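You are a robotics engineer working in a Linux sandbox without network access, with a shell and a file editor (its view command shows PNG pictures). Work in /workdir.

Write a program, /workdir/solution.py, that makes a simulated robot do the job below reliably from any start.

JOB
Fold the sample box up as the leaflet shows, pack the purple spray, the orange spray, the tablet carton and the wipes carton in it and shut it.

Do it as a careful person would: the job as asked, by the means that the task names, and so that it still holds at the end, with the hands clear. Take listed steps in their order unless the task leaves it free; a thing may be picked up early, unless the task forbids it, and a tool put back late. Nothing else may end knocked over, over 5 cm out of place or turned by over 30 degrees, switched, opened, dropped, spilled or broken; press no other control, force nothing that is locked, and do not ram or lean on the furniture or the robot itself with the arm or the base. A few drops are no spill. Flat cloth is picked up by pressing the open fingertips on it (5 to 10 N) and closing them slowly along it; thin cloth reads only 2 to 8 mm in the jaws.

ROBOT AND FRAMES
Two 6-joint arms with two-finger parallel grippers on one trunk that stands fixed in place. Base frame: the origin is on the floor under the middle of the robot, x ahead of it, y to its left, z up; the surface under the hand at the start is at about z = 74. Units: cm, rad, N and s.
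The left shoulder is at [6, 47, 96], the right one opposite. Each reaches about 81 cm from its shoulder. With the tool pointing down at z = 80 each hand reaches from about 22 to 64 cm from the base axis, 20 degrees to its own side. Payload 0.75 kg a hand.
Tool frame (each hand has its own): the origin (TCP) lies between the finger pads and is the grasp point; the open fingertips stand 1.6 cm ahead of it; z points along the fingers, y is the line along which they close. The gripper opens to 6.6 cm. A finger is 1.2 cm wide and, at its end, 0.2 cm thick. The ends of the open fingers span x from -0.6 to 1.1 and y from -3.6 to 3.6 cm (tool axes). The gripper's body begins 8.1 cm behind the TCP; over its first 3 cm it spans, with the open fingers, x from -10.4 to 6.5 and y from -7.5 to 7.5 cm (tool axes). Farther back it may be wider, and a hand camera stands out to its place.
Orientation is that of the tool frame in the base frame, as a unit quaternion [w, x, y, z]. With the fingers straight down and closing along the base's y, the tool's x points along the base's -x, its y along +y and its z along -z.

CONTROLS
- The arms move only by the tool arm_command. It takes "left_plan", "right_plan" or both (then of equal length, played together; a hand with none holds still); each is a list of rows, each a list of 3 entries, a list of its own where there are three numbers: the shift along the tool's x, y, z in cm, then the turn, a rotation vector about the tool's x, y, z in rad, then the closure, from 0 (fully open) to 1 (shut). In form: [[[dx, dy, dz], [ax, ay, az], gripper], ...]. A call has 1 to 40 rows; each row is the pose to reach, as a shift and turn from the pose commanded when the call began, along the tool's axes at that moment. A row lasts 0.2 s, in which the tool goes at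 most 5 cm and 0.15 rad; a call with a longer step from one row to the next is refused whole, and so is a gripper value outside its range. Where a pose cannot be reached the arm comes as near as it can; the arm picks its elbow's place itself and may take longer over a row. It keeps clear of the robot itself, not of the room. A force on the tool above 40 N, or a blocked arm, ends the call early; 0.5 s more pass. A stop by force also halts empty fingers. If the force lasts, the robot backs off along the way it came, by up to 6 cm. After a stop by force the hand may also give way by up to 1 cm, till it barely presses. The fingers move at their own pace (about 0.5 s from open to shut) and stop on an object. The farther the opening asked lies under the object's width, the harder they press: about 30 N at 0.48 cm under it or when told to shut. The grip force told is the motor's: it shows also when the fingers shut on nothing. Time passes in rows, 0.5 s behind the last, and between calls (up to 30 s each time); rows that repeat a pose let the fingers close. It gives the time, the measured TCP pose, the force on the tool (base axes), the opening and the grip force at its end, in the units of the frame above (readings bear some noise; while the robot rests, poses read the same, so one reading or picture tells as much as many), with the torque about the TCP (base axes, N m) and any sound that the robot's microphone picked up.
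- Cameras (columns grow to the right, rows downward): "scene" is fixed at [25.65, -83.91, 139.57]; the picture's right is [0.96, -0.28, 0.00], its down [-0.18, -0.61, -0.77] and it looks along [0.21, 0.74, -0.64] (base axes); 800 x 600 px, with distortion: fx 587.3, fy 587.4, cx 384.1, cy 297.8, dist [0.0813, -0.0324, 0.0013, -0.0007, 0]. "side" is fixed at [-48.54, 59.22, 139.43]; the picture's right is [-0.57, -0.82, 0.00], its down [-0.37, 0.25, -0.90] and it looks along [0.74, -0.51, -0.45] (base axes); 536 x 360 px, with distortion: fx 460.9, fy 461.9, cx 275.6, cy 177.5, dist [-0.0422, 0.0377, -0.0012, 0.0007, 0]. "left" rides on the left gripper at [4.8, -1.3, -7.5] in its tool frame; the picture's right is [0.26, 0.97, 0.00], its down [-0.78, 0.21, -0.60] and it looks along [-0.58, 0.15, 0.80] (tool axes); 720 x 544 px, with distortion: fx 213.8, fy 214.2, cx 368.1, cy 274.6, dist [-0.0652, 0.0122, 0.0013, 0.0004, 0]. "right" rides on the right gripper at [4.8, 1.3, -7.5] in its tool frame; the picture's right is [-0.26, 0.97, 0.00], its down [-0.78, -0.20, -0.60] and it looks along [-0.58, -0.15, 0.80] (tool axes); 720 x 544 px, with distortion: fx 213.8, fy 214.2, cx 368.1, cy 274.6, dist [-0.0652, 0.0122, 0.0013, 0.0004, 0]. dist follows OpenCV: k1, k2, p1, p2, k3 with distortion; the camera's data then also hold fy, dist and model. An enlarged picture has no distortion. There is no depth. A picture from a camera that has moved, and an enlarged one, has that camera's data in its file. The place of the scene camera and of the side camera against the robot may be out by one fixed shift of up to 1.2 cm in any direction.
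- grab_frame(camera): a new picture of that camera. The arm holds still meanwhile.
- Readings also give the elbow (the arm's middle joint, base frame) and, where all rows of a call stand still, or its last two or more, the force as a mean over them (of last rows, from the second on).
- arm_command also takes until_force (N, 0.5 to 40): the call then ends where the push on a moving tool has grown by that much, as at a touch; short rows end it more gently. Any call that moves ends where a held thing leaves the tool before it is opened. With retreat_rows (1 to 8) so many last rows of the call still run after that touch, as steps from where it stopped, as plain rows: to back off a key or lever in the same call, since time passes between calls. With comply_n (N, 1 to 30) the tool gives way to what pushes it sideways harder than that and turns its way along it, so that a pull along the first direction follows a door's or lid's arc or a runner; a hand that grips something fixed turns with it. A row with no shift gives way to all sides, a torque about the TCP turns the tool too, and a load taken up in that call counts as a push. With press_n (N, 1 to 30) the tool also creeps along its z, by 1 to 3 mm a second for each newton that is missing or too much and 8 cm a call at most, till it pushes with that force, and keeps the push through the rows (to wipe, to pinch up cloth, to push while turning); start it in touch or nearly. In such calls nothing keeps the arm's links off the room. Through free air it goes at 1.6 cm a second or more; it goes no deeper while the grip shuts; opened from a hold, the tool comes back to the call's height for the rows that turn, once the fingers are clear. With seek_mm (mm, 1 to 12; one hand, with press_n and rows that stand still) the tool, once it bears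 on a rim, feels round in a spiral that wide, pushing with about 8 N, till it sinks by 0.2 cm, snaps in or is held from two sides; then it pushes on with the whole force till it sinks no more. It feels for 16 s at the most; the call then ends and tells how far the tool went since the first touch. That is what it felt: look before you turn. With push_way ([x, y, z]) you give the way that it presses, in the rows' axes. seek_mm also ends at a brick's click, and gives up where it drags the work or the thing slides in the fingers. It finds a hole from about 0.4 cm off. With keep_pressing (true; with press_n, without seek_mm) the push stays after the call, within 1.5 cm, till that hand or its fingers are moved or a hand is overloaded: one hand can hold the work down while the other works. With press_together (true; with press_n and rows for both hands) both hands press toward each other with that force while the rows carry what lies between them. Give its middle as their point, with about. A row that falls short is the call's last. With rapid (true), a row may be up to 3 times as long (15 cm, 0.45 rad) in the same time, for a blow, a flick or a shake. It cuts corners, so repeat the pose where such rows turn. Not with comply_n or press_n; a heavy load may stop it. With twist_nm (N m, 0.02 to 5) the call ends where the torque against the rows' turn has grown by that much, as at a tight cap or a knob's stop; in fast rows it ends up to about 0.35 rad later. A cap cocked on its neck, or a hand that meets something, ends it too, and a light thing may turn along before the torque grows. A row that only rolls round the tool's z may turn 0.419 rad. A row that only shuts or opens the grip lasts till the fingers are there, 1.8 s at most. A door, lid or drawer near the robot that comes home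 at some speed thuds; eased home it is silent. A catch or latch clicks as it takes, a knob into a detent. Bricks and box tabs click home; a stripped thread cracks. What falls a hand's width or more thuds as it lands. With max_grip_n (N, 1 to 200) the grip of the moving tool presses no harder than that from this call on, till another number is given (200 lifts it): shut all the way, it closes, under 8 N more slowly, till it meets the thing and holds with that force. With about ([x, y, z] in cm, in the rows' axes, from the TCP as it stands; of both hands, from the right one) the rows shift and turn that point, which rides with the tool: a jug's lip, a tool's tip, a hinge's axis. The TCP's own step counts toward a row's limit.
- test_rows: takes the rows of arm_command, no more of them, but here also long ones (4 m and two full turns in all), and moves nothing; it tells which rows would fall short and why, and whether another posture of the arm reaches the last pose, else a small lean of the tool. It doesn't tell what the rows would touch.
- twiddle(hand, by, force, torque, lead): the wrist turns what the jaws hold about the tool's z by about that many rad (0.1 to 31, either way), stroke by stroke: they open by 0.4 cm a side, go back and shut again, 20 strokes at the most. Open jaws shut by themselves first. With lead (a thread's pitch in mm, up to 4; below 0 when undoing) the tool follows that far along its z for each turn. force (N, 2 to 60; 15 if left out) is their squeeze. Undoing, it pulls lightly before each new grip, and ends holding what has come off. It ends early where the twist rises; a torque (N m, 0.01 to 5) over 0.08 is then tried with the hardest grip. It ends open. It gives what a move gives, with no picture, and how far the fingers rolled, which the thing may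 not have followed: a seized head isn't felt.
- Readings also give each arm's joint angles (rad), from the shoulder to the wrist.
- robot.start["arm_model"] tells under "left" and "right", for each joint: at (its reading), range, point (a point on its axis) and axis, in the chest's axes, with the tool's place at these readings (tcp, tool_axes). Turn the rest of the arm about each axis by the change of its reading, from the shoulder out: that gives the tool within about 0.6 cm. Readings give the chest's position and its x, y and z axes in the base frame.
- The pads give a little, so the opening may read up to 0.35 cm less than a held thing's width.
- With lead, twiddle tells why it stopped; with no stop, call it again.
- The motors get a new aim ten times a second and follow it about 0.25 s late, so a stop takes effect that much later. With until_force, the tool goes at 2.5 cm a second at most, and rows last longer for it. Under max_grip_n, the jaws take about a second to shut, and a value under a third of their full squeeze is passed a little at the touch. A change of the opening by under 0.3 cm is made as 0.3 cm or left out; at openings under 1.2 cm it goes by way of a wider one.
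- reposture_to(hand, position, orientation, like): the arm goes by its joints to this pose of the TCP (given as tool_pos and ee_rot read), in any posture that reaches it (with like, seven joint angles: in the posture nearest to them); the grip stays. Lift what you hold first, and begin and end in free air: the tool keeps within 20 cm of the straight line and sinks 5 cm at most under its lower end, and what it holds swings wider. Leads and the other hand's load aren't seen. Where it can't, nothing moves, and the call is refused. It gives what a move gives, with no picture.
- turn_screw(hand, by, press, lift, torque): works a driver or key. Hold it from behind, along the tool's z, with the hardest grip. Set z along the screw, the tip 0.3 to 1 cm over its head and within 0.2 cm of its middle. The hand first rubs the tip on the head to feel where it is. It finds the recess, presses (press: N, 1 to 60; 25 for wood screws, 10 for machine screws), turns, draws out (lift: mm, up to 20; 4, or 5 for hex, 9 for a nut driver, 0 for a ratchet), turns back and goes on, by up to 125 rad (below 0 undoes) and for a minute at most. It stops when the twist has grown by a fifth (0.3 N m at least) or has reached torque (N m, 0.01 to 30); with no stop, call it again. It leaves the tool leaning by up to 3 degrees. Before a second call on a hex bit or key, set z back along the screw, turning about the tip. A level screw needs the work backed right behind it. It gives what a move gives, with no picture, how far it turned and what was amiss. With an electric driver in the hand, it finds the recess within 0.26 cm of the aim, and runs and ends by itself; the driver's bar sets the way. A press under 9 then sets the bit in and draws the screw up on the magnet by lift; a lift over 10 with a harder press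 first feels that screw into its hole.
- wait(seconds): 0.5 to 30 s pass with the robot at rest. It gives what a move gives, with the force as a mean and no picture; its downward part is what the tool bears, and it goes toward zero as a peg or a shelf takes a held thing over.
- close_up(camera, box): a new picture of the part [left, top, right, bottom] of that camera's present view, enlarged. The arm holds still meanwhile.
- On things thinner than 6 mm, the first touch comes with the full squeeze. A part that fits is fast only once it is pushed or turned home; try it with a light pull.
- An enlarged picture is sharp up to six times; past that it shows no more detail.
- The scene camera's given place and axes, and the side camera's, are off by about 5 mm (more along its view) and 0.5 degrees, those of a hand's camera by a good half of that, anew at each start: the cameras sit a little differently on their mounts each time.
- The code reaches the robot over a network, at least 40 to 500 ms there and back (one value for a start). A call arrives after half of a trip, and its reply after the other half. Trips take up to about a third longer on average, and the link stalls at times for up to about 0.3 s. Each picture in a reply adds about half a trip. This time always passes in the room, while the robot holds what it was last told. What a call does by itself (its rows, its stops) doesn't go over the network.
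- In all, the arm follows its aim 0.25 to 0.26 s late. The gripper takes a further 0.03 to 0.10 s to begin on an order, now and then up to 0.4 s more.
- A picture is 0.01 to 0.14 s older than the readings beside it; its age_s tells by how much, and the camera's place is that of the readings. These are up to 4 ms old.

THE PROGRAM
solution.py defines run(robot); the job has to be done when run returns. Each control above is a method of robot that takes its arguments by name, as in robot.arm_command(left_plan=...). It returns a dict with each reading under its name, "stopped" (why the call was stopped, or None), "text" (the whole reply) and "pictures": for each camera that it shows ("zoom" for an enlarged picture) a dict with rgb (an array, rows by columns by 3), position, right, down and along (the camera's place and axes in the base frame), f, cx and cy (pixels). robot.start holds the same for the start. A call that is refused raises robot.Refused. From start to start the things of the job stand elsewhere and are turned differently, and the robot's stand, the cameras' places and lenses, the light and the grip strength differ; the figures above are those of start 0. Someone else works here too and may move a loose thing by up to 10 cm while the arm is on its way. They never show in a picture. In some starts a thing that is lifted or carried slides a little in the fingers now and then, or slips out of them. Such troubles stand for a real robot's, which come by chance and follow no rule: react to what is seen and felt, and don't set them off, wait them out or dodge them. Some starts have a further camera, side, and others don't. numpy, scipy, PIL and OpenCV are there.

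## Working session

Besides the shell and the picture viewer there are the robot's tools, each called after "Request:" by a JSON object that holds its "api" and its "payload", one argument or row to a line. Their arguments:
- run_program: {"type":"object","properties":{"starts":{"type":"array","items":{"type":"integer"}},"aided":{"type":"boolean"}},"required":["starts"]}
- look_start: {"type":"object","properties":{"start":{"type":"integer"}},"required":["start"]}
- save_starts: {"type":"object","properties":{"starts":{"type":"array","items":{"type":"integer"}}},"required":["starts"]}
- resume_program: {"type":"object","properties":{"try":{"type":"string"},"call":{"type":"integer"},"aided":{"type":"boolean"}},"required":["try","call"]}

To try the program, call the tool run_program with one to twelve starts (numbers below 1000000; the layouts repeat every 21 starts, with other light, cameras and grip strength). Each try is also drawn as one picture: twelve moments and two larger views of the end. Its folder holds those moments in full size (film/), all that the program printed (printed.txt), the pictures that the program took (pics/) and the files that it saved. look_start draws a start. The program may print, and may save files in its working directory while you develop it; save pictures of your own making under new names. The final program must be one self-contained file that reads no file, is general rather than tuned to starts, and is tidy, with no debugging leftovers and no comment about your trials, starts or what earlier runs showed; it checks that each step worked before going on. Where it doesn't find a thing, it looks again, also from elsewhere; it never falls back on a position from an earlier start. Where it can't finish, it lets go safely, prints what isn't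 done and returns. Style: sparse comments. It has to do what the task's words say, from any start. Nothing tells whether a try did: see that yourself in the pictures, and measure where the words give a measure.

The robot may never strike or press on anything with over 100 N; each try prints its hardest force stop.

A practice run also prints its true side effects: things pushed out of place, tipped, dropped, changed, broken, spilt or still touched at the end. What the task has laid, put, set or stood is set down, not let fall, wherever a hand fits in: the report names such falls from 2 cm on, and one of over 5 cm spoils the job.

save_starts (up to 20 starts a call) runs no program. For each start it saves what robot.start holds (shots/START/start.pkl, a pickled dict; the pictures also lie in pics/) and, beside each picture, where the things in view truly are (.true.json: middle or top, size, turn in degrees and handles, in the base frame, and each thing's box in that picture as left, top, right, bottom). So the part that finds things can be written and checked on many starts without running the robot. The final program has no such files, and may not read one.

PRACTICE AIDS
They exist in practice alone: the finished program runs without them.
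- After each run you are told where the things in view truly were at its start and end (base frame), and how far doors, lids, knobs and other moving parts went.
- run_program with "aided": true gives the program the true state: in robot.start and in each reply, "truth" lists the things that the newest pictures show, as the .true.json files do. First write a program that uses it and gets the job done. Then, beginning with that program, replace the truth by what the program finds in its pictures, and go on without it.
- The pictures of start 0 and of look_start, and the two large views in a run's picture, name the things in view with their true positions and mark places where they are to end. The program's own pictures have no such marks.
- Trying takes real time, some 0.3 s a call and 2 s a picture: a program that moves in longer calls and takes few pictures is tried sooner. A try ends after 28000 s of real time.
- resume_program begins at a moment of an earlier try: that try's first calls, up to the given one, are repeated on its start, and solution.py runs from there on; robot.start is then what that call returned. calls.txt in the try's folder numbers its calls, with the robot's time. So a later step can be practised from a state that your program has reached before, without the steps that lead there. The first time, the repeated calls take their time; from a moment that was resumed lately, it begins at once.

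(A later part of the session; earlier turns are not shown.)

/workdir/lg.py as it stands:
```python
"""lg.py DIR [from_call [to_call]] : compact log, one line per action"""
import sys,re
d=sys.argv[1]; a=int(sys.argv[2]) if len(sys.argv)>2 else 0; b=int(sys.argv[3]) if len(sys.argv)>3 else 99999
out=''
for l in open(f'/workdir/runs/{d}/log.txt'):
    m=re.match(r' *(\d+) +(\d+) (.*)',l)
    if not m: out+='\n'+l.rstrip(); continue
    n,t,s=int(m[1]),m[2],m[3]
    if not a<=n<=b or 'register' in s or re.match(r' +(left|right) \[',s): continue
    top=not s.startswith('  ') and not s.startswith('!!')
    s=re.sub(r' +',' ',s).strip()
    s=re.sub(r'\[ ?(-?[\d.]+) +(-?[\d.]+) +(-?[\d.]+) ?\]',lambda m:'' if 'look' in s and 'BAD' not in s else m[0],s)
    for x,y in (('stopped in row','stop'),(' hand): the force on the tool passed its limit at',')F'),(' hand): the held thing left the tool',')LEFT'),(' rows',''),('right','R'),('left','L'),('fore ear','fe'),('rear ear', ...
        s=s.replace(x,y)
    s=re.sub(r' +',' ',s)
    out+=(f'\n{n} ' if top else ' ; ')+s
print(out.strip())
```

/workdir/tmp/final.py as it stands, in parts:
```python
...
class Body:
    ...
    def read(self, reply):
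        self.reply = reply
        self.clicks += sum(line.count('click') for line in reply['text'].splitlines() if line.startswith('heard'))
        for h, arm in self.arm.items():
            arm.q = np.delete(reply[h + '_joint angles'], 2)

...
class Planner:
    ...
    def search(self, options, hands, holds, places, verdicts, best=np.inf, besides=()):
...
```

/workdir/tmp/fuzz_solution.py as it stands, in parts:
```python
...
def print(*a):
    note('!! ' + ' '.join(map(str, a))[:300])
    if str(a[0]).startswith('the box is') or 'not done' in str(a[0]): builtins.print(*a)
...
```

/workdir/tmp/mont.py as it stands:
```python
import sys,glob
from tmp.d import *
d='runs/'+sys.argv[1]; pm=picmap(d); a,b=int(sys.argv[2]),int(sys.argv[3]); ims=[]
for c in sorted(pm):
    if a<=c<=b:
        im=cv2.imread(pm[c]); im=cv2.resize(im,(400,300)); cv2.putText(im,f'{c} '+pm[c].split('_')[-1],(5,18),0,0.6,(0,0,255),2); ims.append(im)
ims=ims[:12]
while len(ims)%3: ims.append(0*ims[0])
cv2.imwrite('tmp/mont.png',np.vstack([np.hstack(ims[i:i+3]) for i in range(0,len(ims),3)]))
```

```bash
cd /workdir; PYTHONPATH=$PYTHONPATH:. python3 tmp/mont.py 123_start117 1107 1135; cp tmp/mont.png tmp/m1.png; ls runs/123_start117/pics | grep png | sort -n | awk -F_ '$1>1080 && $1<1170' | tr '\n' ' '; cat src/f_plan.py
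```

```text
1092_right.png 1093_zoom.png 1094_scene.png 1095_left.png 1099_right.png 1115_right.png 1116_zoom.png 1117_zoom.png 1118_scene.png 1119_left.png 1123_right.png 1139_right.png 1140_zoom.png 1141_zoom.png 1142_scene.png 1143_left.png 1147_right.png 1163_right.png 1164_zoom.png 1165_zoom.png 1166_scene.png 1167_left.png # ---------------------------------------------------------------- choosing and reaching a way to work

Option = namedtuple('Option', 'cost poses folds touches pin args team held', defaults=([], None, None, None, None))
Choice = namedtuple('Choice', 'hand option hold place')
PLATFORM_X, PLATFORM_TOP = 18.5, 88.5
WORK_X, WORK_Y = 58.0, -44.0
LEANS = (0, 12, -12, 24, -24, 34, -34, 42, -42)
DOWN = frame(-UP, EY)
NOTHING = np.zeros((0, 3))


def other(hand):
    return HANDS[hand == 'left']


def attitudes(leans):
    """(lean, orientation) of a hand that points down, leaning and spun every way."""
    return [(lean, about([cosd(heading), sind(heading), 0], lean) @ about(UP, spin) @ DOWN) for lean in leans
            for heading in range(0, 360 if lean else 1, 45) for spin in range(0, 360, 45)]


def hand_corners(pose):
    return np.vstack([finger_corners(pose.w), HOUSING_POINTS]) @ pose.R.T + pose.p


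def shifted(pose, by):
    return pose._replace(p=pose.p + by, push=(0, 0, 0))


def lifted(pose, height, load=NOTHING):
    """The pose raised till no part of the hand is lower than height, nor its load much lower."""
    lowest = min(hand_corners(pose)[:, 2].min(), (load @ pose.R[2]).min(initial=99) + pose.p[2] + 0.9)
    return shifted(pose, UP * max(0.0, height - lowest))


def hand_gap(pose, points):
    return min(housing_gap(pose, points), finger_gap(pose, points))


def standing(point, R, w=0.0):
    """The pose whose fingertips just stand on point."""
    pose = Pose(point - R @ [TIP_X, 0, TIP_Z], R, w)
    return shifted(pose, UP * (point[2] - (finger_corners(w) @ R[2]).min() - pose.p[2]))


class Planner:
    """Picks the hands, their leans and, if need be, a better place for the box; takes the hands there."""

    def __init__(self, body):
        self.body = body
        self.box = self.home = self.table_edge = None
        self.goods, self.packed, self.things, self.platform = {}, {}, NOTHING, PLATFORM_X
        self.caution, self.failed, self.barred, self.nudge = 0.0, [], [], dict.fromkeys(HANDS, 0.0)

    def contents(self):
        """The goods that are packed; their places are kept in the box's frame, so that they go where it goes."""
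        return [Item(kind, *self.box.world(place)[:2], self.box.yaw + yaw) for kind, (place, yaw) in self.packed.items()]

    def clear_height(self):
        return 7.8 if self.body.load else max(self.box.top, 4.0) + 2.5

    def hover(self, pose):
        return lifted(pose, self.clear_height())

    def clears_box(self, option):
        others = [n for n in PANELS if n not in option.touches]
        steps = list(zip(option.poses, option.folds))
        for pose, folds in (steps[0], steps[-1]):
            steps += [(blend(pose, self.hover(pose), f), folds) for f in (0.25, 0.5, 0.75)]
        for pose, folds in steps:
            box = self.box.folded(folds)
            raised = box.points(others)
            if ((HOUSING_POINTS @ pose.R[2]).min() + pose.p[2] < 1.3 or housing_gap(pose, box.points()) < 0.8
                    or finger_gap(pose, raised[raised[:, 2] > 0.5]) < 0.3):
                return False
        return True

    def in_room(self, points, far=WORK_X):
        """Whether the points stay over the near part of the table or over ground that the blank has covered."""
        X, Y, height = self.home.local(points).T
        x, y = points[:, 0] - 0.4 * height, points[:, 1] + 1.3 * height
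        return (((x < far) & (y > WORK_Y)) | ((X - 0.4 * height < 15.5) & (Y + 1.3 * height > -33.5) & (y > WORK_Y - 4))).all()

    def clears_room(self, poses):
        return all(self.in_room(hand_corners(pose)) and hand_gap(pose, self.things) > 0.5 for pose in poses)

    def peak(self, hand, poses):
        """The greatest force that will be read on the way through the poses."""
        arm = self.body.arm[hand]
        q = arm.solve(np.array([a.p for a in poses]), np.array([a.R for a in poses]))
        return arm.reading(q[1:], np.clip(np.diff(q, axis=0) / 0.002, -1, 1), np.array([a.push for a in poses[1:]])).max()

    def strain(self, hand, poses, origins, turns):
        """For each place of the box, how near the arm comes to its stops and to a stop by force (inf: beyond)."""
        arm = self.body.arm[hand]
        p, push = [np.array([getattr(a, part) for a in poses], float) @ turns.transpose(0, 2, 1) for part in ('p', 'push')]
        q = arm.solve(p + origins[:, None], turns[:, None] @ np.array([a.R for a in poses]))
        slack, steps = arm.slack(q).min(1), np.diff(q, axis=1)
        cost, fit = np.full(len(q), np.inf), (slack > 0.06) & (np.abs(steps) < 2.0).all((1, 2))
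        if fit.any():
            q, push, ways = q[fit], push[fit], np.clip(steps[fit] / 0.015, -1, 1)
            lesser = np.minimum(np.abs(push[:, :-1]), np.abs(push[:, 1:])) * np.sign(push[:, 1:])
            peak = np.hstack([arm.reading(q[:, :-1], ways, lesser), arm.reading(q[:, 1:], ways, push[:, 1:]),
                              arm.reading(q[:, [0, -1]], np.array([0, 1, -1, 0, 0.5, 0]), 0)]).max(1)
            cost[fit] = ((np.maximum(0.25 - slack[fit], 0) * 6) ** 2 + (np.maximum(peak + self.caution - 28, 0) / 4) ** 3
                         + np.where(peak < 40, 0, np.inf))
        return cost

    def places(self, shift):
        """Places for the box on ground that it has covered or toward the robot; it can be turned by a raised wall."""
        box, found = self.box, []
        outline = box.points()
        outline = np.vstack([outline[ConvexHull(outline[:, :2]).vertices], outline[::12]])
        yaws = [yaw for yaw in np.arange(shift[2] - 36, 37, 12) if self.raised_walls() and 5 < abs(yaw - box.yaw) < 42]
        for x, y, yaw in itertools.product(np.arange(shift[0] - 14, 13, 2), np.arange(shift[1] - 12, 13, 3), [box.yaw] + yaws):
            there = Box(box.x + x, box.y + y, yaw, box.angles)
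            points = there.world(outline)
            if any(np.linalg.norm(there.origin - a.origin) + abs(yaw - a.yaw) / 4 < 3.5 for a in self.barred):
                continue
            if ((x or y or yaw != box.yaw) and there.x > self.table_edge + 5 and points[:, 0].min() > 12
                    and points[:, 1].max() < max(self.home.y + 20, 12) and self.in_room(points)
                    and (not len(self.things) or cKDTree(self.things[:, :2]).query(points[:, :2])[0].min() > 1.5)):
                found.append(there)
        return found

    def raised_walls(self):
        return [mark for mark in '+-' if self.box.angles['side' + mark] > 66]

    def ranked(self, hand, options, places, toll):
        """(cost for each place of the box, option, its poses from hover to hover) of those in reach, the cheapest first."""
        origins, turns = np.array([box.origin for box in places]), np.array([box.R for box in places])
        found = []
        for option in options:
            poses = [self.hover(option.poses[0]), *option.poses, self.hover(option.poses[-1])]
            cost = option.cost + toll + self.strain(hand, poses, origins, turns)
            cost += 3 * sum(hand == who and np.trace(R.T @ poses[0].R) > 2.97 for who, R in self.failed)
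            if option.pin is not None:
                cost[turns[:, 0] @ option.pin + origins[:, 0] < self.table_edge + 0.6] = np.inf
            if np.isfinite(cost.min()):
                corners = np.vstack([hand_corners(pose) for pose in poses])
                low = corners[corners[:, 2] < PLATFORM_TOP - TABLE]
                cost[(low @ turns[:, 0].T).min(0, initial=99) + origins[:, 0] < self.platform] = np.inf
            if np.isfinite(cost.min()):
                found.append((cost, option, poses))
        return sorted(found, key=lambda entry: entry[0].min())

    def choose(self, options, hands=HANDS, holds=None, may_shift=True, besides=()):
        """The best way to do one of the options, with the other hand at one of the holds if any are given.

        It counts for a place of the box if the left hand can also do one of each list of options besides.
        """
        verdicts = {}
        cost, choice = self.search(options, hands, holds, [self.box], verdicts, besides=besides)
        for shift in itertools.product((0, 1), (0, 1.5), (0, 6)):
            if cost > 2.5 + len(self.packed) and may_shift:
                choice = self.search(options, hands, holds, self.places(shift), verdicts, cost, besides)[1] or choice
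            if choice:
                return choice
        raise Trouble('no hand can get there')

    def search(self, options, hands, holds, places, verdicts, best=np.inf, besides=()):
        if not places:
            return best, None
        toll = np.array([0 if box is self.box else 2 + 0.1 * np.linalg.norm(box.origin - self.box.origin)
                         + 0.02 * abs(box.yaw - self.box.yaw) for box in places])
        for others in besides:
            toll = np.min([toll + 20] + [cost for cost, *_ in self.ranked('left', others, places, toll)], axis=0)
        pairs = []
        for hand in hands:
            work = self.ranked(hand, options, places, toll)
            rest = self.ranked(other(hand), holds, places, 0) if holds is not None and work else [(0 * toll, None, [])]
            costs = np.array([b[0] for b in rest]).reshape(-1, len(places))
            pairs += [(least, hand, a, b) for a in work for b, least in zip(rest, (a[0] + costs).min(1)) if least < best]

        def usable(option):
            if id(option) not in verdicts:
                verdicts[id(option)] = option is None or self.clears_box(option)
            return verdicts[id(option)]

        choice, patience = None, 4000
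        for least, hand, (cost, option, poses), (more, hold, held) in sorted(pairs, key=lambda pair: pair[0]):
            if least >= best or not patience:
                break
            if hold and hold.team != option.team or not (usable(option) and usable(hold)):
                continue
            patience -= 1
            if hold and any(hands_gap(a, b) < 2.0 for b in held[:2] for a in poses[:option.held][::-1]):
                continue
            cost = cost + more
            for k in np.argsort(cost)[:30]:
                if cost[k] < best and self.clears_room(places[k].poses(poses + held)):
                    best, choice = cost[k], Choice(hand, option, hold, places[k])
        return best, choice

    def go(self, hand, poses, step=2.0, **options):
        """Move through poses that are given in the box's frame."""
        self.body.move({hand: [a._replace(p=a.p + UP * self.nudge[hand]) for a in self.box.poses(poses)]}, step, **options)

    def route(self, hand, goal):
        """A way to a pose in free air, by the joints and over the box; a load is turned last, once it is clear of the table's edge."""
        arm = self.body.arm[hand]
        height = TABLE + (self.clear_height() if self.box else 15.0) - 0.3
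        load = self.body.load.get(hand, NOTHING)
        start = lifted(self.body.pose(hand), height, load)
        a, b = arm.solve(start.p, start.R), arm.solve(goal.p, goal.R)
        if min(arm.slack(a), arm.slack(b)) < 0:
            raise Trouble(f'the {hand} arm cannot get over the box')
        corners = [a, np.r_[b[:5], a[5]], b] if len(load) and abs(b - a)[5] > 0.3 else [a, b]
        joints = np.vstack([np.linspace(one, two, int(np.abs(two - one).max() / 0.24) + 2)[1:] for one, two in zip(corners, corners[1:])])
        return [start] + [lifted(Pose(*arm.place(q), w), height, load)
                          for q, w in zip(joints[:-1], np.linspace(start.w, goal.w, len(joints) + 1)[1:])] + [goal]

    def travel(self, hand, goal):
        arm, self.nudge[hand] = self.body.arm[hand], 0.0
        for tries_left in (2, 1, 0):
            self.body.rezero(hand)
            try:
                return self.body.move({hand: self.route(hand, goal)}, step=3.8, swing=0.125)
            except Stopped as why:
                if not tries_left or 'passed its limit' not in str(why):
                    raise
                print(why) #DEBUG
                self.draw_in(hand)
            finally:
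                arm.trail = []

    def by_turns(self, hand, goal, w):
        """Go to those joint readings with the elbow and the rest taking turns, since their friction adds up in a stretched arm."""
        arm, elbow = self.body.arm[hand], np.arange(6) == 2
        order = (elbow, ~elbow) if goal[2] < arm.q[2] else (~elbow, elbow)
        for stage, joints in itertools.product(np.linspace(arm.q, goal, int(abs(goal - arm.q)[2] / 0.27) + 2)[1:], order):
            self.body.rezero(hand)
            self.body.move({hand: [Pose(*arm.place(q), w) for q in np.linspace(arm.q, np.where(joints, stage, arm.q), 9)[1:]]}, 3.8)

    def draw_in(self, hand):
        arm = self.body.arm[hand]
        self.by_turns(hand, arm.q + [0, -0.22, 0.26, 0, 0, 0], self.body.opening(hand))

    def park(self, hand):
        """Take the hand aside, with its camera on the work."""
        side = self.body.arm[hand].side
        goal = Pose(np.array([26.0, 36.0 * side, 97.0]), about(EY, -16) @ about(EX, -42 * side) @ DOWN)
        if np.linalg.norm(self.body.pose(hand).p - goal.p) > 3:
            self.travel(hand, goal)

    def make_way(self, hand, goal):
        there = self.body.pose(other(hand))
        if min(hands_gap(a, there) for a in self.route(hand, goal)) < 2.0:
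            self.park(other(hand))

    def come_over(self, hand, pose):
        """Bring the hand over a pose that is given in the box's frame; the other one makes way if need be."""
        goal = self.box.poses([self.hover(pose)])[0]
        self.make_way(hand, goal)
        self.travel(hand, goal)
```

View /workdir/tmp/m1.png

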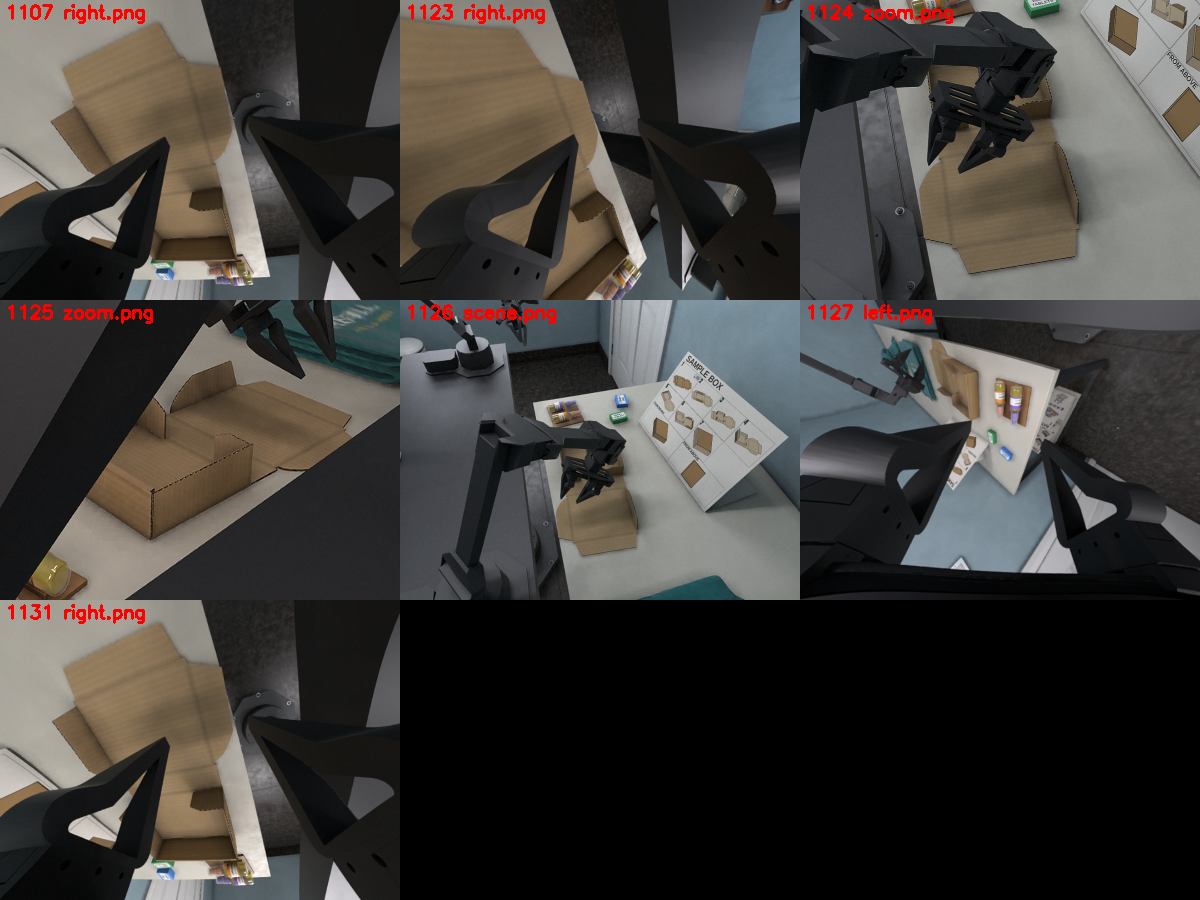

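View /workdir/runs/123_start117/pics/1147_right.png

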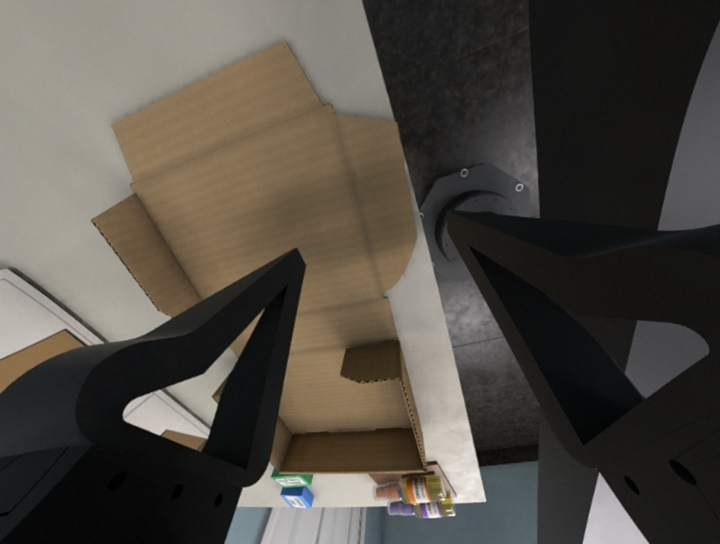

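View /workdir/runs/123_start117/pics/1140_zoom.png

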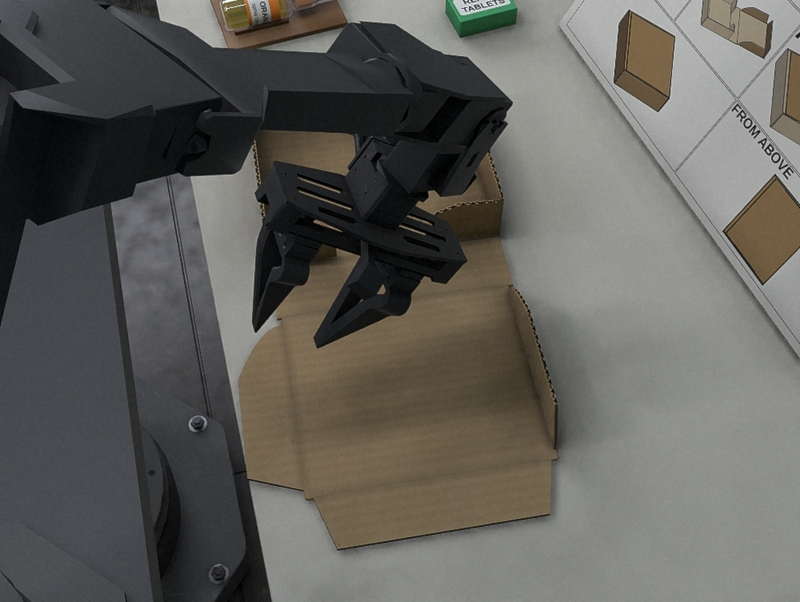

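```bash
cd /workdir; grep -n "table_edge" src/*.py; grep -n "def find_table_edge" -A40 src/*.py | head -80; sed -n 1,50p src/g_moves.py
```

```text
src/f_plan.py:51:        self.box = self.home = self.table_edge = None
src/f_plan.py:120:            if ((x or y or yaw != box.yaw) and there.x > self.table_edge + 5 and points[:, 0].min() > 12
src/f_plan.py:138:                cost[turns[:, 0] @ option.pin + origins[:, 0] < self.table_edge + 0.6] = np.inf
src/h_eyes.py:244:        plan.table_edge = edge_of(ground)
# ---------------------------------------------------------------- the moves that fold card

PIN_FORCE, HOLD_FORCE, MOST_TILT, SPREAD = 22.0, 18.0, 46.0, 4.0
YIELD, SET, MOST_BENT = 15.0, 0.62, 171.0
LOCKED = {'front': 90.0, 'rim': 79.0, 'inner': 100.0}


def rest_of(bent):
    """Where a crease comes to rest after it has been bent that far."""
    return SET * max(bent - YIELD, 0)


class Section:
    """A cut across a chain of parallel creases: s runs outward from the first one, h up from the table."""

    def __init__(self, chain, along, lean, side):
        self.chain, self.along, self.lean, self.side = chain, along, lean, side
        panel = PANELS[chain[0]]
        self.out = panel.out
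        self.axis = np.cross(self.out, UP)
        self.foot = panel.hinge * [1, 1, 0] + self.axis * along
        last = PANEL_POINTS[chain[-1]] - self.foot
        self.lengths = np.diff([(PANELS[name].hinge - self.foot) @ self.out for name in chain]
                               + [(last[np.abs(last @ self.axis) < 0.8] @ self.out).max()])

    def faces(self, angles):
        """Points (panel, face, place along it, s and h) on the outer and the inner face of each panel."""
        a = np.cumsum([angles[name] for name in self.chain])
        ways, normals = np.column_stack([cosd(a), sind(a)]), np.column_stack([-sind(a), cosd(a)])
        spans = ways * self.lengths[:, None]
        middles = (np.cumsum(spans, 0) - spans + [0, CARD / 2])[:, None] + np.linspace(0, 1, 49)[:, None] * spans[:, None]
        return np.stack([middles + normals[:, None] * face for face in (-CARD / 2, CARD / 2)], 1)

    def place(self, tip, tilt, w, force=0.0, finger=-1):
        """The pose with the inner (-1) or the outer (1) fingertip at tip."""
        R = about(self.axis, tilt) @ about(self.out, self.lean) @ frame(-UP, self.out * self.side)
        return tip_pose(self.foot + self.out * tip[0] + UP * tip[1], R, w, finger * self.side, -UP * force)

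    @staticmethod
    def reach(points, tip, tilt):
        """How far points are from the inner fingertip along the jaws and up the finger."""
        s, h = (np.reshape(points, (-1, 2)) - tip).T
        return s * cosd(tilt) + h * sind(tilt), h * cosd(tilt) - s * sind(tilt)

    def width(self, points, tip, tilt):
        """The opening at which the outer finger touches."""
        across, up = self.reach(points, tip, tilt)
        return (across - TIP_THICK - FACE_LEAN * np.maximum(up, 0))[up > -0.05].max(initial=0)
```

```bash
cd /workdir; grep -n "def edge_of" -A22 src/*.py; sed -n 225,262p src/h_eyes.py; cat exp/hybrid.py | head -120; python3 lg.py 122_start108 | grep -n -A3 "stroke.*wing" | head -40
```

```text
src/h_eyes.py:88:def edge_of(ground):
src/h_eyes.py-89-    """The x at which the table begins; unlike a glint on the floor, it is light from every side."""
src/h_eyes.py-90-    grey, light = ground + 1e-3
src/h_eyes.py-91-    share = np.average(light / grey, axis=0, weights=np.minimum(grey, 3))
src/h_eyes.py-92-    return STRIP[0, 3 + np.argmax(np.convolve(share, np.repeat([1, -1], 3), 'valid')), 0]
src/h_eyes.py-93-
src/h_eyes.py-94-
src/h_eyes.py-95-class Eyes:
src/h_eyes.py-96-    """Calibrates the arms and cameras on the flat blank, then keeps track of the box and the goods."""
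src/h_eyes.py-97-
src/h_eyes.py-98-    def __init__(self, planner):
src/h_eyes.py-99-        self.plan, self.body, self.robot = planner, planner.body, planner.body.robot
src/h_eyes.py-100-        start = self.robot.start
src/h_eyes.py-101-        self.lens = start['pictures']
src/h_eyes.py-102-        self.white = {camera: white_of(picture) for camera, picture in self.lens.items()}
src/h_eyes.py-103-        self.fixed = {camera: (camera_axes(picture), np.array(picture['position'], float))
src/h_eyes.py-104-                      for camera, picture in self.lens.items() if camera not in HANDS}
src/h_eyes.py-105-        self.errors, self.mount, self.sightings, self.rest = {hand: 0 * ERRORS for hand in HANDS}, {}, [], {}
src/h_eyes.py-106-        for hand in HANDS:
src/h_eyes.py-107-            R, picture = Rotation.from_quat(np.roll(start[hand + '_ee_rot'], -1)).as_matrix(), self.lens[hand]
src/h_eyes.py-108-            self.mount[hand] = R.T @ camera_axes(picture), np.subtract(picture['position'], start[hand + '_tool_pos']) @ R
src/h_eyes.py-109-
src/h_eyes.py-110-    def camera(self, hand, q):
        plan.home = plan.box
        self.debug('home') #DEBUG
        for hand in HANDS:
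            self.sight(hand)
            plan.park(hand)
            self.sight(hand)
        for hand in HANDS:
            ground += sum(ground_in(self.sight(hand)) for pose in self.lookouts(hand, 11) if self.visit(hand, pose))
            if self.sighted(hand) < 6:
                raise Trouble(f'the {hand} arm could not be calibrated')
            plan.park(hand)
        self.settle()
        plan.home = plan.box
        for camera in list(self.fixed):
            view = self.close_view(camera)
            if register(view, plan.box) is None:
                del self.fixed[camera]
            else:
                self.fixed[camera] = view.R, view.t
        plan.table_edge = edge_of(ground)

    def look(self, hand, changed=()):
        """Find the box anew, with more cameras and from elsewhere if need be; changed names creases that have been worked."""
        needed = np.array([0.15, 0.15, 0.8] + [{'rim': 99, 'inner': 12}.get(name, 2.0) if name in changed else 99 for name in CREASES])
        guess = self.plan.box
        for afresh in (False, True):
            views, changed = [], [name for name in CREASES if name in changed or afresh and name == 'back' and 'lid' in changed]
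            for view in self.fresh_views(hand) if afresh else self.views(hand):
                views.append(view.without(self.clutter()))
                if len(views) < (len(self.fixed) + 2 if afresh else 1 + bool(changed or self.body.load)):
                    continue
                if afresh:
                    guess = cast_about(views, self.plan.box, changed)
                box, doubt = recognise(views, guess, changed)
                if (doubt < needed * (1 + 2 * (len(views) > len(self.fixed) + 1))).all():
                    self.plan.box = box
                    return
        if (doubt > 3 * needed)[:3].any():


# ================= debugging harness (truth-checked vision, logging, dumps)
import pickle, time, builtins
TRUE = {'front': 'front wall', 'rim': 'wall top', 'inner': 'inner wall', 'back': 'back wall', 'lid': 'lid', 'flap': 'lid flap'}
for m, sd in (('+', 'left'), ('-', 'right')):
    TRUE.update({'side' + m: sd + ' side', 'fore ear' + m: sd + ' front ear', 'rear ear' + m: sd + ' back ear', 'wing' + m: sd + ' lid wing'})
np.set_printoptions(precision=2, suppress=True, linewidth=200)
ALL_VIEWS, OVERRIDE = False, False
class Spy:
    def __init__(s, robot):
        s.robot, s.start, s.Refused, s.T, s.t, s.n = robot, robot.start, robot.Refused, {}, 0, 0
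        s.mock = type(robot).__name__ == 'Mock'; s.take(robot.start)
    def take(s, r):
        s.T.update({t['name']: t for t in r.get('truth', [])}); s.t = r.get('time_s', s.t)
        for p in r.get('pictures', {}).values(): p['call'] = s.n
    def __getattr__(s, name):
        def call(**k):
            s.n += 1; r = getattr(s.robot, name)(**k); s.take(r); return r
        return call
def true_box():
    T = SPY.T
    if 'sample box' not in T: return None
    return Box(*T['sample box']['centre'][:2], wrap(T['sample box']['yaw'] - 180), {k: T.get('sample box ' + n, {'now': 0})['now'] for k, n in ((k, TRUE[k]) for k in CREASES)})
def true_item(kind):
    g = SPY.T.get(kind.name)
    return g and Item(kind, *g['centre'][:2], g['yaw'] + 90 * bool(kind.grasp))
def brief(box, names=None):
    return f'({box.x:.1f},{box.y:.1f},{box.yaw:.0f}) ' + ' '.join(f'{k}={v:.0f}' for k, v in box.angles.items() if (k in names if names is not None else abs(v) > 1))
def note(text, names=None, item=None):
    if names is not None and true_box(): text += ' | ' + brief(true_box(), names)
    if item and true_item(item.kind):
        g = true_item(item.kind); text += f" | err {item.x - g.x:.1f},{item.y - g.y:.1f},{wrap(item.yaw - g.yaw, 360 if g.round else 180):.0f} true {g.x:.1f},{g.y:.1f},{SPY.T[g.kind.name]['centre'][2]},{g.yaw:.0f} tilt {SPY.T[g.kind.name]['tilt']}"
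    with open('log.txt', 'a') as f: f.write(f'{SPY.n:4d} {SPY.t:4.0f} {text}\n')
def print(*a):
    note('!! ' + ' '.join(map(str, a))[:300])
    if str(a[0]).startswith('the box is') or 'not done' in str(a[0]): builtins.print(*a)
def dump(what):
    with open('dump.pkl', 'ab') as f: pickle.dump(what, f)
def recipe(v):
    return dict(v.recipe, slack=v.slack)
PlainEyes = Eyes
class Eyes(PlainEyes):
    def view(self, camera, picture=None):
        picture = picture or self.robot.grab_frame(camera=camera)['pictures'][camera]
        v = super().view(camera, picture)
        v.recipe = dict(camera=camera, call=picture.get('call'), white=self.white[camera], R=v.R, t=v.t, parts=self.robot_parts(camera), q=camera in HANDS and self.body.arm[camera].q)
        return v
    def debug(self, what):
        if true_box():
            note(f'home {brief(self.plan.box)}', [])
    def survey(self):
        if SPY.mock:
            self.plan.home = self.plan.box = true_box(); self.plan.table_edge = SPY.robot.edge
            for h in HANDS:
                self.plan.park(h)
                for pose in self.lookouts(h, 11): self.visit(h, pose)
                self.plan.park(h)
            return
        super().survey()
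        def tell():
            note(f'surveyed {brief(self.plan.box)} {self.plan.box.yaw:.2f} edge {self.plan.table_edge} fixed {list(self.fixed)} n {[self.sighted(h) for h in HANDS]} misfit {np.sqrt((self.misfit[39:] ** 2).mean()):.2f}', [])
            for h in HANDS: note(f'   {h} {self.errors[h] * np.repeat([57.3, 57.3, 1, 57.3, 1, 57.3], 3)}')
        tell()
        dump(dict(what='survey', errors=dict(self.errors), fixed=self.fixed, home=vars(self.plan.home), edge=self.plan.table_edge, sightings=[tuple(s) for s in self.sightings], truth=true_box() and vars(true_box())))
    def look(self, hand, changed=()):
        if SPY.mock:
            if 'front' in changed and 'rim' in changed and self.plan.box.angles['front'] > 45:
                self.rolls = getattr(self, 'rolls', 0) + 1
                if self.rolls > 1: self.plan.box = self.plan.box.folded(LOCKED)
            if len(changed) == 3 and changed[0] in SIDES and abs(self.plan.box.angles[changed[1]]) < 5: self.plan.box = self.plan.box.folded({n: np.random.uniform(-42, -15) for n in changed[1:]})
            self.plan.box = self.plan.box.stepped(np.random.randn(17) * np.array([0.1] * 3 + [1.0 if n in changed else 0.05 for n in CREASES]) * SPY.robot.noise)
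            return
        guess, cache, lost = self.plan.box, [], None
        def tap(source):
            def views(hand):
                for v in source(self, hand):
                    cache.append(v); yield v
            return views
        self.views, self.fresh_views = tap(PlainEyes.views), tap(PlainEyes.fresh_views)
        try: super().look(hand, changed)
        except Trouble as why: lost = why
        used = len(cache)
        got, true = self.plan.box, true_box()
        dump(dict(what='look', guess=(guess.x, guess.y, guess.yaw, guess.angles), true=true and (true.x, true.y, true.yaw, true.angles), changed=list(changed), clutter=self.clutter(), views=[recipe(v) for v in cache], used=used))
        if lost:
            note(f'   look {used} LOST', changed); raise lost
        if not true: return note(f'   look {used} {brief(got, changed)}')
        err = np.array([got.x - true.x, got.y - true.y, got.yaw - true.yaw]) - self.bias
        off = {n: round(got.angles[n] - true.angles[n]) for n in CREASES if abs(got.angles[n] - true.angles[n]) > 4}
        bad = np.abs(err[:2]).max() > 0.5 or abs(err[2]) > 2
        if changed or bad or off: note(f'   look {used} {"BAD " * bool(bad)}{err} {off or ""}', changed)
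    def bias(self):
        home, true = self.plan.home, self.true_home
        return np.array([home.x - true.x, home.y - true.y, home.yaw - true.yaw])
    def __init__(self, planner):
        super().__init__(planner); self.true_home = true_box()
        if SPY.mock: SPY.robot.plan = planner
plain_spot, plain_run = spot, run
def spot(views, kind):
    if SPY.mock: return next((i for i in SPY.robot.plan.contents() if i.kind == kind), None) or SPY.robot.items.setdefault(kind, true_item(kind))
    item = plain_spot(views, kind)
    dump(dict(what='spot', kind=kind.name, got=item and tuple(item[1:]), true=SPY.T.get(kind.name), views=[recipe(v) for v in views]))
    return item
def run(robot):
    global SPY
    SPY = Spy(robot)
    if SPY.mock:
        plain_put, plain_forget = Packer.placing, Packer.forget_load
        def placing(self, *a):
            r = plain_put(self, *a); self.slot = r[1] and r[1].args; return r
        def forget(self):
            it = self.slot; d = self.plan.box.R @ EY * max(self.plan.box.local(it.points())[:, 1].max() - 5.4, 0) * self.within(it, 8.2, 7.3, 6.95)
            robot.items[self.held[2]] = it._replace(x=it.x - d[0], y=it.y - d[1]); plain_forget(self)
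        Packer.placing, Packer.forget_load, Packer.has = placing, forget, lambda *a: True
        Eyes.view = lambda *a: type('V', (), {'cover': lambda *a: 0})(); Worker.too_high = lambda *a: 0.0; Worker.astray = lambda *a: np.zeros(3)
    try: plain_run(SPY)
    except Exception:
        import traceback
```

```bash
cd /workdir; grep -n "STRIP =" -B1 -A14 src/h_eyes.py | head -40; grep -h -A4 "stroke.*wing-" runs/122_start108/log.txt | head -12
cat > tmp/peelstat.py <<'EOF'
import glob,re,numpy as np,os
rows=[]
for f in sorted(glob.glob('runs/1[01]*_start*/log.txt')+glob.glob('runs/12*_start*/log.txt')+glob.glob('runs/09[5-9]*_start*/log.txt')):
    L=open(f).read().split('\n'); edge=None; ang={}
    for i,l in enumerate(L):
        m=re.search(r'surveyed .* edge ([\d.]+)',l)
        if m: edge=float(m.group(1))
        m=re.search(r'stroke (\w+) (side.|wing.|flap) \(([-\d.]+), ([-\d.]+), ([-\d.]+)\) plan (\d+) peak (\d+) dip ([-\d.]+)',l)
        if m and edge:
            name=m.group(2); before=ang.get(name,0); after=None
            for k in L[i+1:i+8]:
                if ' stroke ' in k: break
                n=re.search(r'look \d .*\| \(([-\d.]+),([-\d.]+),([-\d.]+)\).*'+re.escape(name)+r'=([-\d.]+)',k)
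                if n: x,y,yaw,after=map(float,n.groups()); break
            if after is None: continue
            ang[name]=after
            if before<7 and name[-1]=='-':
                X,Y=(-14.4,0) if name[0]=='s' else (-13.1,-22)
                Y+= float(m.group(3))
                ex=x+X*np.cos(np.radians(yaw))-Y*np.sin(np.radians(yaw))
                rows.append((ex-edge,name,after>=7,f.split('/')[1],edge,m.group(1),m.group(4)))
rows.sort()
import collections
bins=[-9,-3,-2,-1.5,-1,-0.5,0,0.5,1,1.5,2,2.5,3,4,6,40]
for a,b in zip(bins,bins[1:]):
    r=[x for x in rows if a<=x[0]<b]
    print(f'{a:5}..{b:4}: {sum(x[2] for x in r)}/{len(r)}', 'wing',sum(x[2] for x in r if x[1][0]=='w'),'/',sum(x[1][0]=='w' for x in r), [(x[3],x[1]) for x in r if not x[2]][:5] if b<=3 else '')
print(sorted({(int(x[3].split('start')[1])%21,x[4]) for x in rows}))
EOF
python3 tmp/peelstat.py
```

```text
6-LINK = block((-4.5, 4.5), (-4.5, 4.5), (-4.5, 4.5))
7:STRIP = np.stack(np.meshgrid(np.arange(12, 44, 0.5), np.arange(-42, 26), [TABLE]), -1)[:, :, 0]
8-
9-
10-def matched(views, box, names=PANELS):
11-    """The length (pixels) of those panels' edges that is in view, and the share of it that the pictures bear out."""
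12-    panel, length, sharp = np.hstack([view.contour(box) for view in views])
13-    length = length * np.isin(panel, [list(PANELS).index(name) for name in names])
14-    return length.sum(), length @ (sharp > 0.35) / (length.sum() + 1)
15-
16-
17-def recognise(views, guess, changed):
18-    """The box as the pictures show it, and how unsure (cm or degrees) its x, y, yaw and folds remain."""
19-    loose = [3 + CREASES.index(name) for name in changed]
20-    spread = np.array([1.5, 1.5, 4] + [15 if name in changed else 2.5 if abs(guess.angles[name]) > 3 else 0.7 for name in CREASES])
21-    steps = np.diag([2.0, 2.0, 6.0] + [12.0] * len(CREASES))[[0, 1, 2] + loose]
1109 1249 stroke right wing- (2, 0, 1) plan 55 peak 33 dip -3.0
1113 1252    miss right -0.09 [-0.23 -0.34]
1117 1265   op 5.1(5.74) 6N | (44.0,-4.8,-12) wing-=47
1123 1268    look 2 [-0.05 -0.02  0.44]  | (44.6,-4.8,-12) wing-=20
1129 1274    look 1 [-0.02 -0.01  0.35] {'rim': -5} | (44.6,-4.8,-12) 
1132 1276 stroke right wing- (0, 12, 1) plan 78 peak 33 dip -3.0
1136 1279    miss right -0.19 [0.14 0.12]
1140 1286   op 4.26(4.47) 3N | (44.6,-4.8,-12) wing-=82
1146 1289    look 2 [-0.14  0.01  0.3 ] {'rim': -4} | (45.2,-4.6,-9) wing-=39
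1154 1300    look 1 [-0.11  0.13  0.39] {'rim': -4} | (45.2,-4.6,-9) 
1157 1302 stroke right wing- (0, 0, -1) plan 153 peak 33 dip -3.0
1161 1305    miss right -0.17 [0.19 0.15]
   -9..  -3: 11/12 wing 7 / 7 [('113_start89', 'side-')]
   -3..  -2: 23/23 wing 11 / 11 []
   -2..-1.5: 11/11 wing 4 / 4 []
 -1.5..  -1: 6/6 wing 4 / 4 []
   -1..-0.5: 0/1 wing 0 / 0 [('099_start29', 'side-')]
 -0.5..   0: 2/3 wing 1 / 2 [('122_start106', 'wing-')]
    0.. 0.5: 5/16 wing 1 / 7 [('114_start98', 'side-'), ('112_start74', 'wing-'), ('114_start94', 'side-'), ('103_start55', 'wing-'), ('114_start94', 'side-')]
  0.5..   1: 5/22 wing 2 / 9 [('122_start106', 'side-'), ('099_start33', 'wing-'), ('122_start105', 'side-'), ('102_start42', 'side-'), ('122_start112', 'wing-')]
    1.. 1.5: 7/23 wing 3 / 11 [('103_start54', 'wing-'), ('099_start35', 'side-'), ('122_start108', 'side-'), ('102_start49', 'wing-'), ('097_start22', 'wing-')]
  1.5..   2: 17/23 wing 7 / 9 [('102_start42', 'wing-'), ('099_start38', 'side-'), ('102_start45', 'side-'), ('102_start45', 'side-'), ('122_start106', 'side-')]
    2.. 2.5: 18/19 wing 11 / 11 [('104_start59', 'side-')]
  2.5..   3: 10/12 wing 6 / 6 [('114_start96', 'side-'), ('122_start105', 'side-')]
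    3..   4: 13/19 wing 7 / 9 
    4..   6: 15/19 wing 7 / 7 
    6..  40: 21/33 wing 10 / 10 
[(0, 24.5), (0, 25.0), (1, 24.0), (1, 24.5), (1, 25.0), (2, 28.5), (2, 29.0), (3, 23.5), (3, 24.0), (4, 28.0), (4, 29.0), (4, 29.5), (5, 29.0), (5, 29.5), (6, 29.5), (6, 30.0), (7, 24.5), (8, 28.5), (8, 29.0), (9, 18.5), (9, 20.0), (10, 24.0), (10, 24.5), (10, 25.0), (11, 24.0), (11, 24.5), (11, 25.0), (12, 24.5), (12, 25.0), (13, 25.0), (14, 24.0), (14, 24.5), (14, 25.0), (15, 20.0), (15, 20.5), (16, 16.0), (16, 29.5), (17, 24.0), (17, 24.5), (18, 18.5), (18, 19.0), (19, 17.0), (19, 19.5)]
```

```bash
cd /workdir; for f in runs/1[0-2]*_start*/log.txt; do s=$(echo $f | sed 's/.*start\([0-9]*\).*/\1/'); e=$(grep -o "edge [0-9.]*" $f | head -1 | cut -d' ' -f2); [ -n "$e" ] && echo "$((s%21)) $(echo $f | cut -d/ -f2 | sed 's/_start/\//')=$e"; done | sort -n | awk '{a[$1]=a[$1]" "$2} END{for(k=0;k<21;k++) print k":"a[k]}'; grep -n "def ground_in" -A12 src/h_eyes.py
```

```text
0: 102/42=24.5 104/63=24.5 106/63=25.0 107/63=25.0 113/84=25.0 122/105=24.5
1: 102/43=24.0 104/64=24.5 113/85=25.0 122/106=25.0
2: 102/44=28.5 103/65=28.5 113/86=29.0 122/107=29.0
3: 102/45=23.5 104/66=24.0 113/87=24.0 122/108=24.0
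4: 102/46=29.0 104/67=28.0 113/88=29.5 122/109=29.5
5: 102/47=29.0 103/68=29.0 113/89=29.5 122/110=29.5
6: 102/48=29.5 104/69=29.5 106/6=30.0 107/6=30.0 113/90=30.0 122/111=30.0
7: 102/49=24.5 104/70=24.5 113/91=24.5 122/112=24.5
8: 103/50=28.5 112/71=29.0 114/92=29.0
9: 103/51=18.5 112/72=20.0 114/93=20.0
10: 103/52=24.5 112/73=25.0 114/94=25.0
11: 103/53=24.0 112/74=25.0 114/95=25.0
12: 103/54=24.5 106/54=25.0 112/75=25.0 114/96=24.5
13: 103/55=25.0 112/76=25.0 114/97=25.0
14: 104/56=24.0 112/77=24.5 114/98=25.0
15: 112/78=20.5 114/99=20.0
16: 104/58=16.0 112/79=29.5 114/100=29.5
17: 104/59=24.5 112/80=24.5 114/101=24.0
18: 104/60=18.5 113/81=19.0 122/102=19.0
19: 104/61=17.0 113/82=19.5 122/103=19.5
20:
82:def ground_in(view):
83-    """Where on the strip before the robot a view shows something grey, and where that is light."""
84-    grey = view.free * (view.rgb[..., 0] - view.rgb[..., 2] < BROWN)
85-    return np.array([view.sample(image, view.pixels(STRIP)) for image in (grey, grey * (view.rgb.mean(2) > 0.5))])
86-
87-
88-def edge_of(ground):
89-    """The x at which the table begins; unlike a glint on the floor, it is light from every side."""
90-    grey, light = ground + 1e-3
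91-    share = np.average(light / grey, axis=0, weights=np.minimum(grey, 3))
92-    return STRIP[0, 3 + np.argmax(np.convolve(share, np.repeat([1, -1], 3), 'valid')), 0]
93-
94-
```

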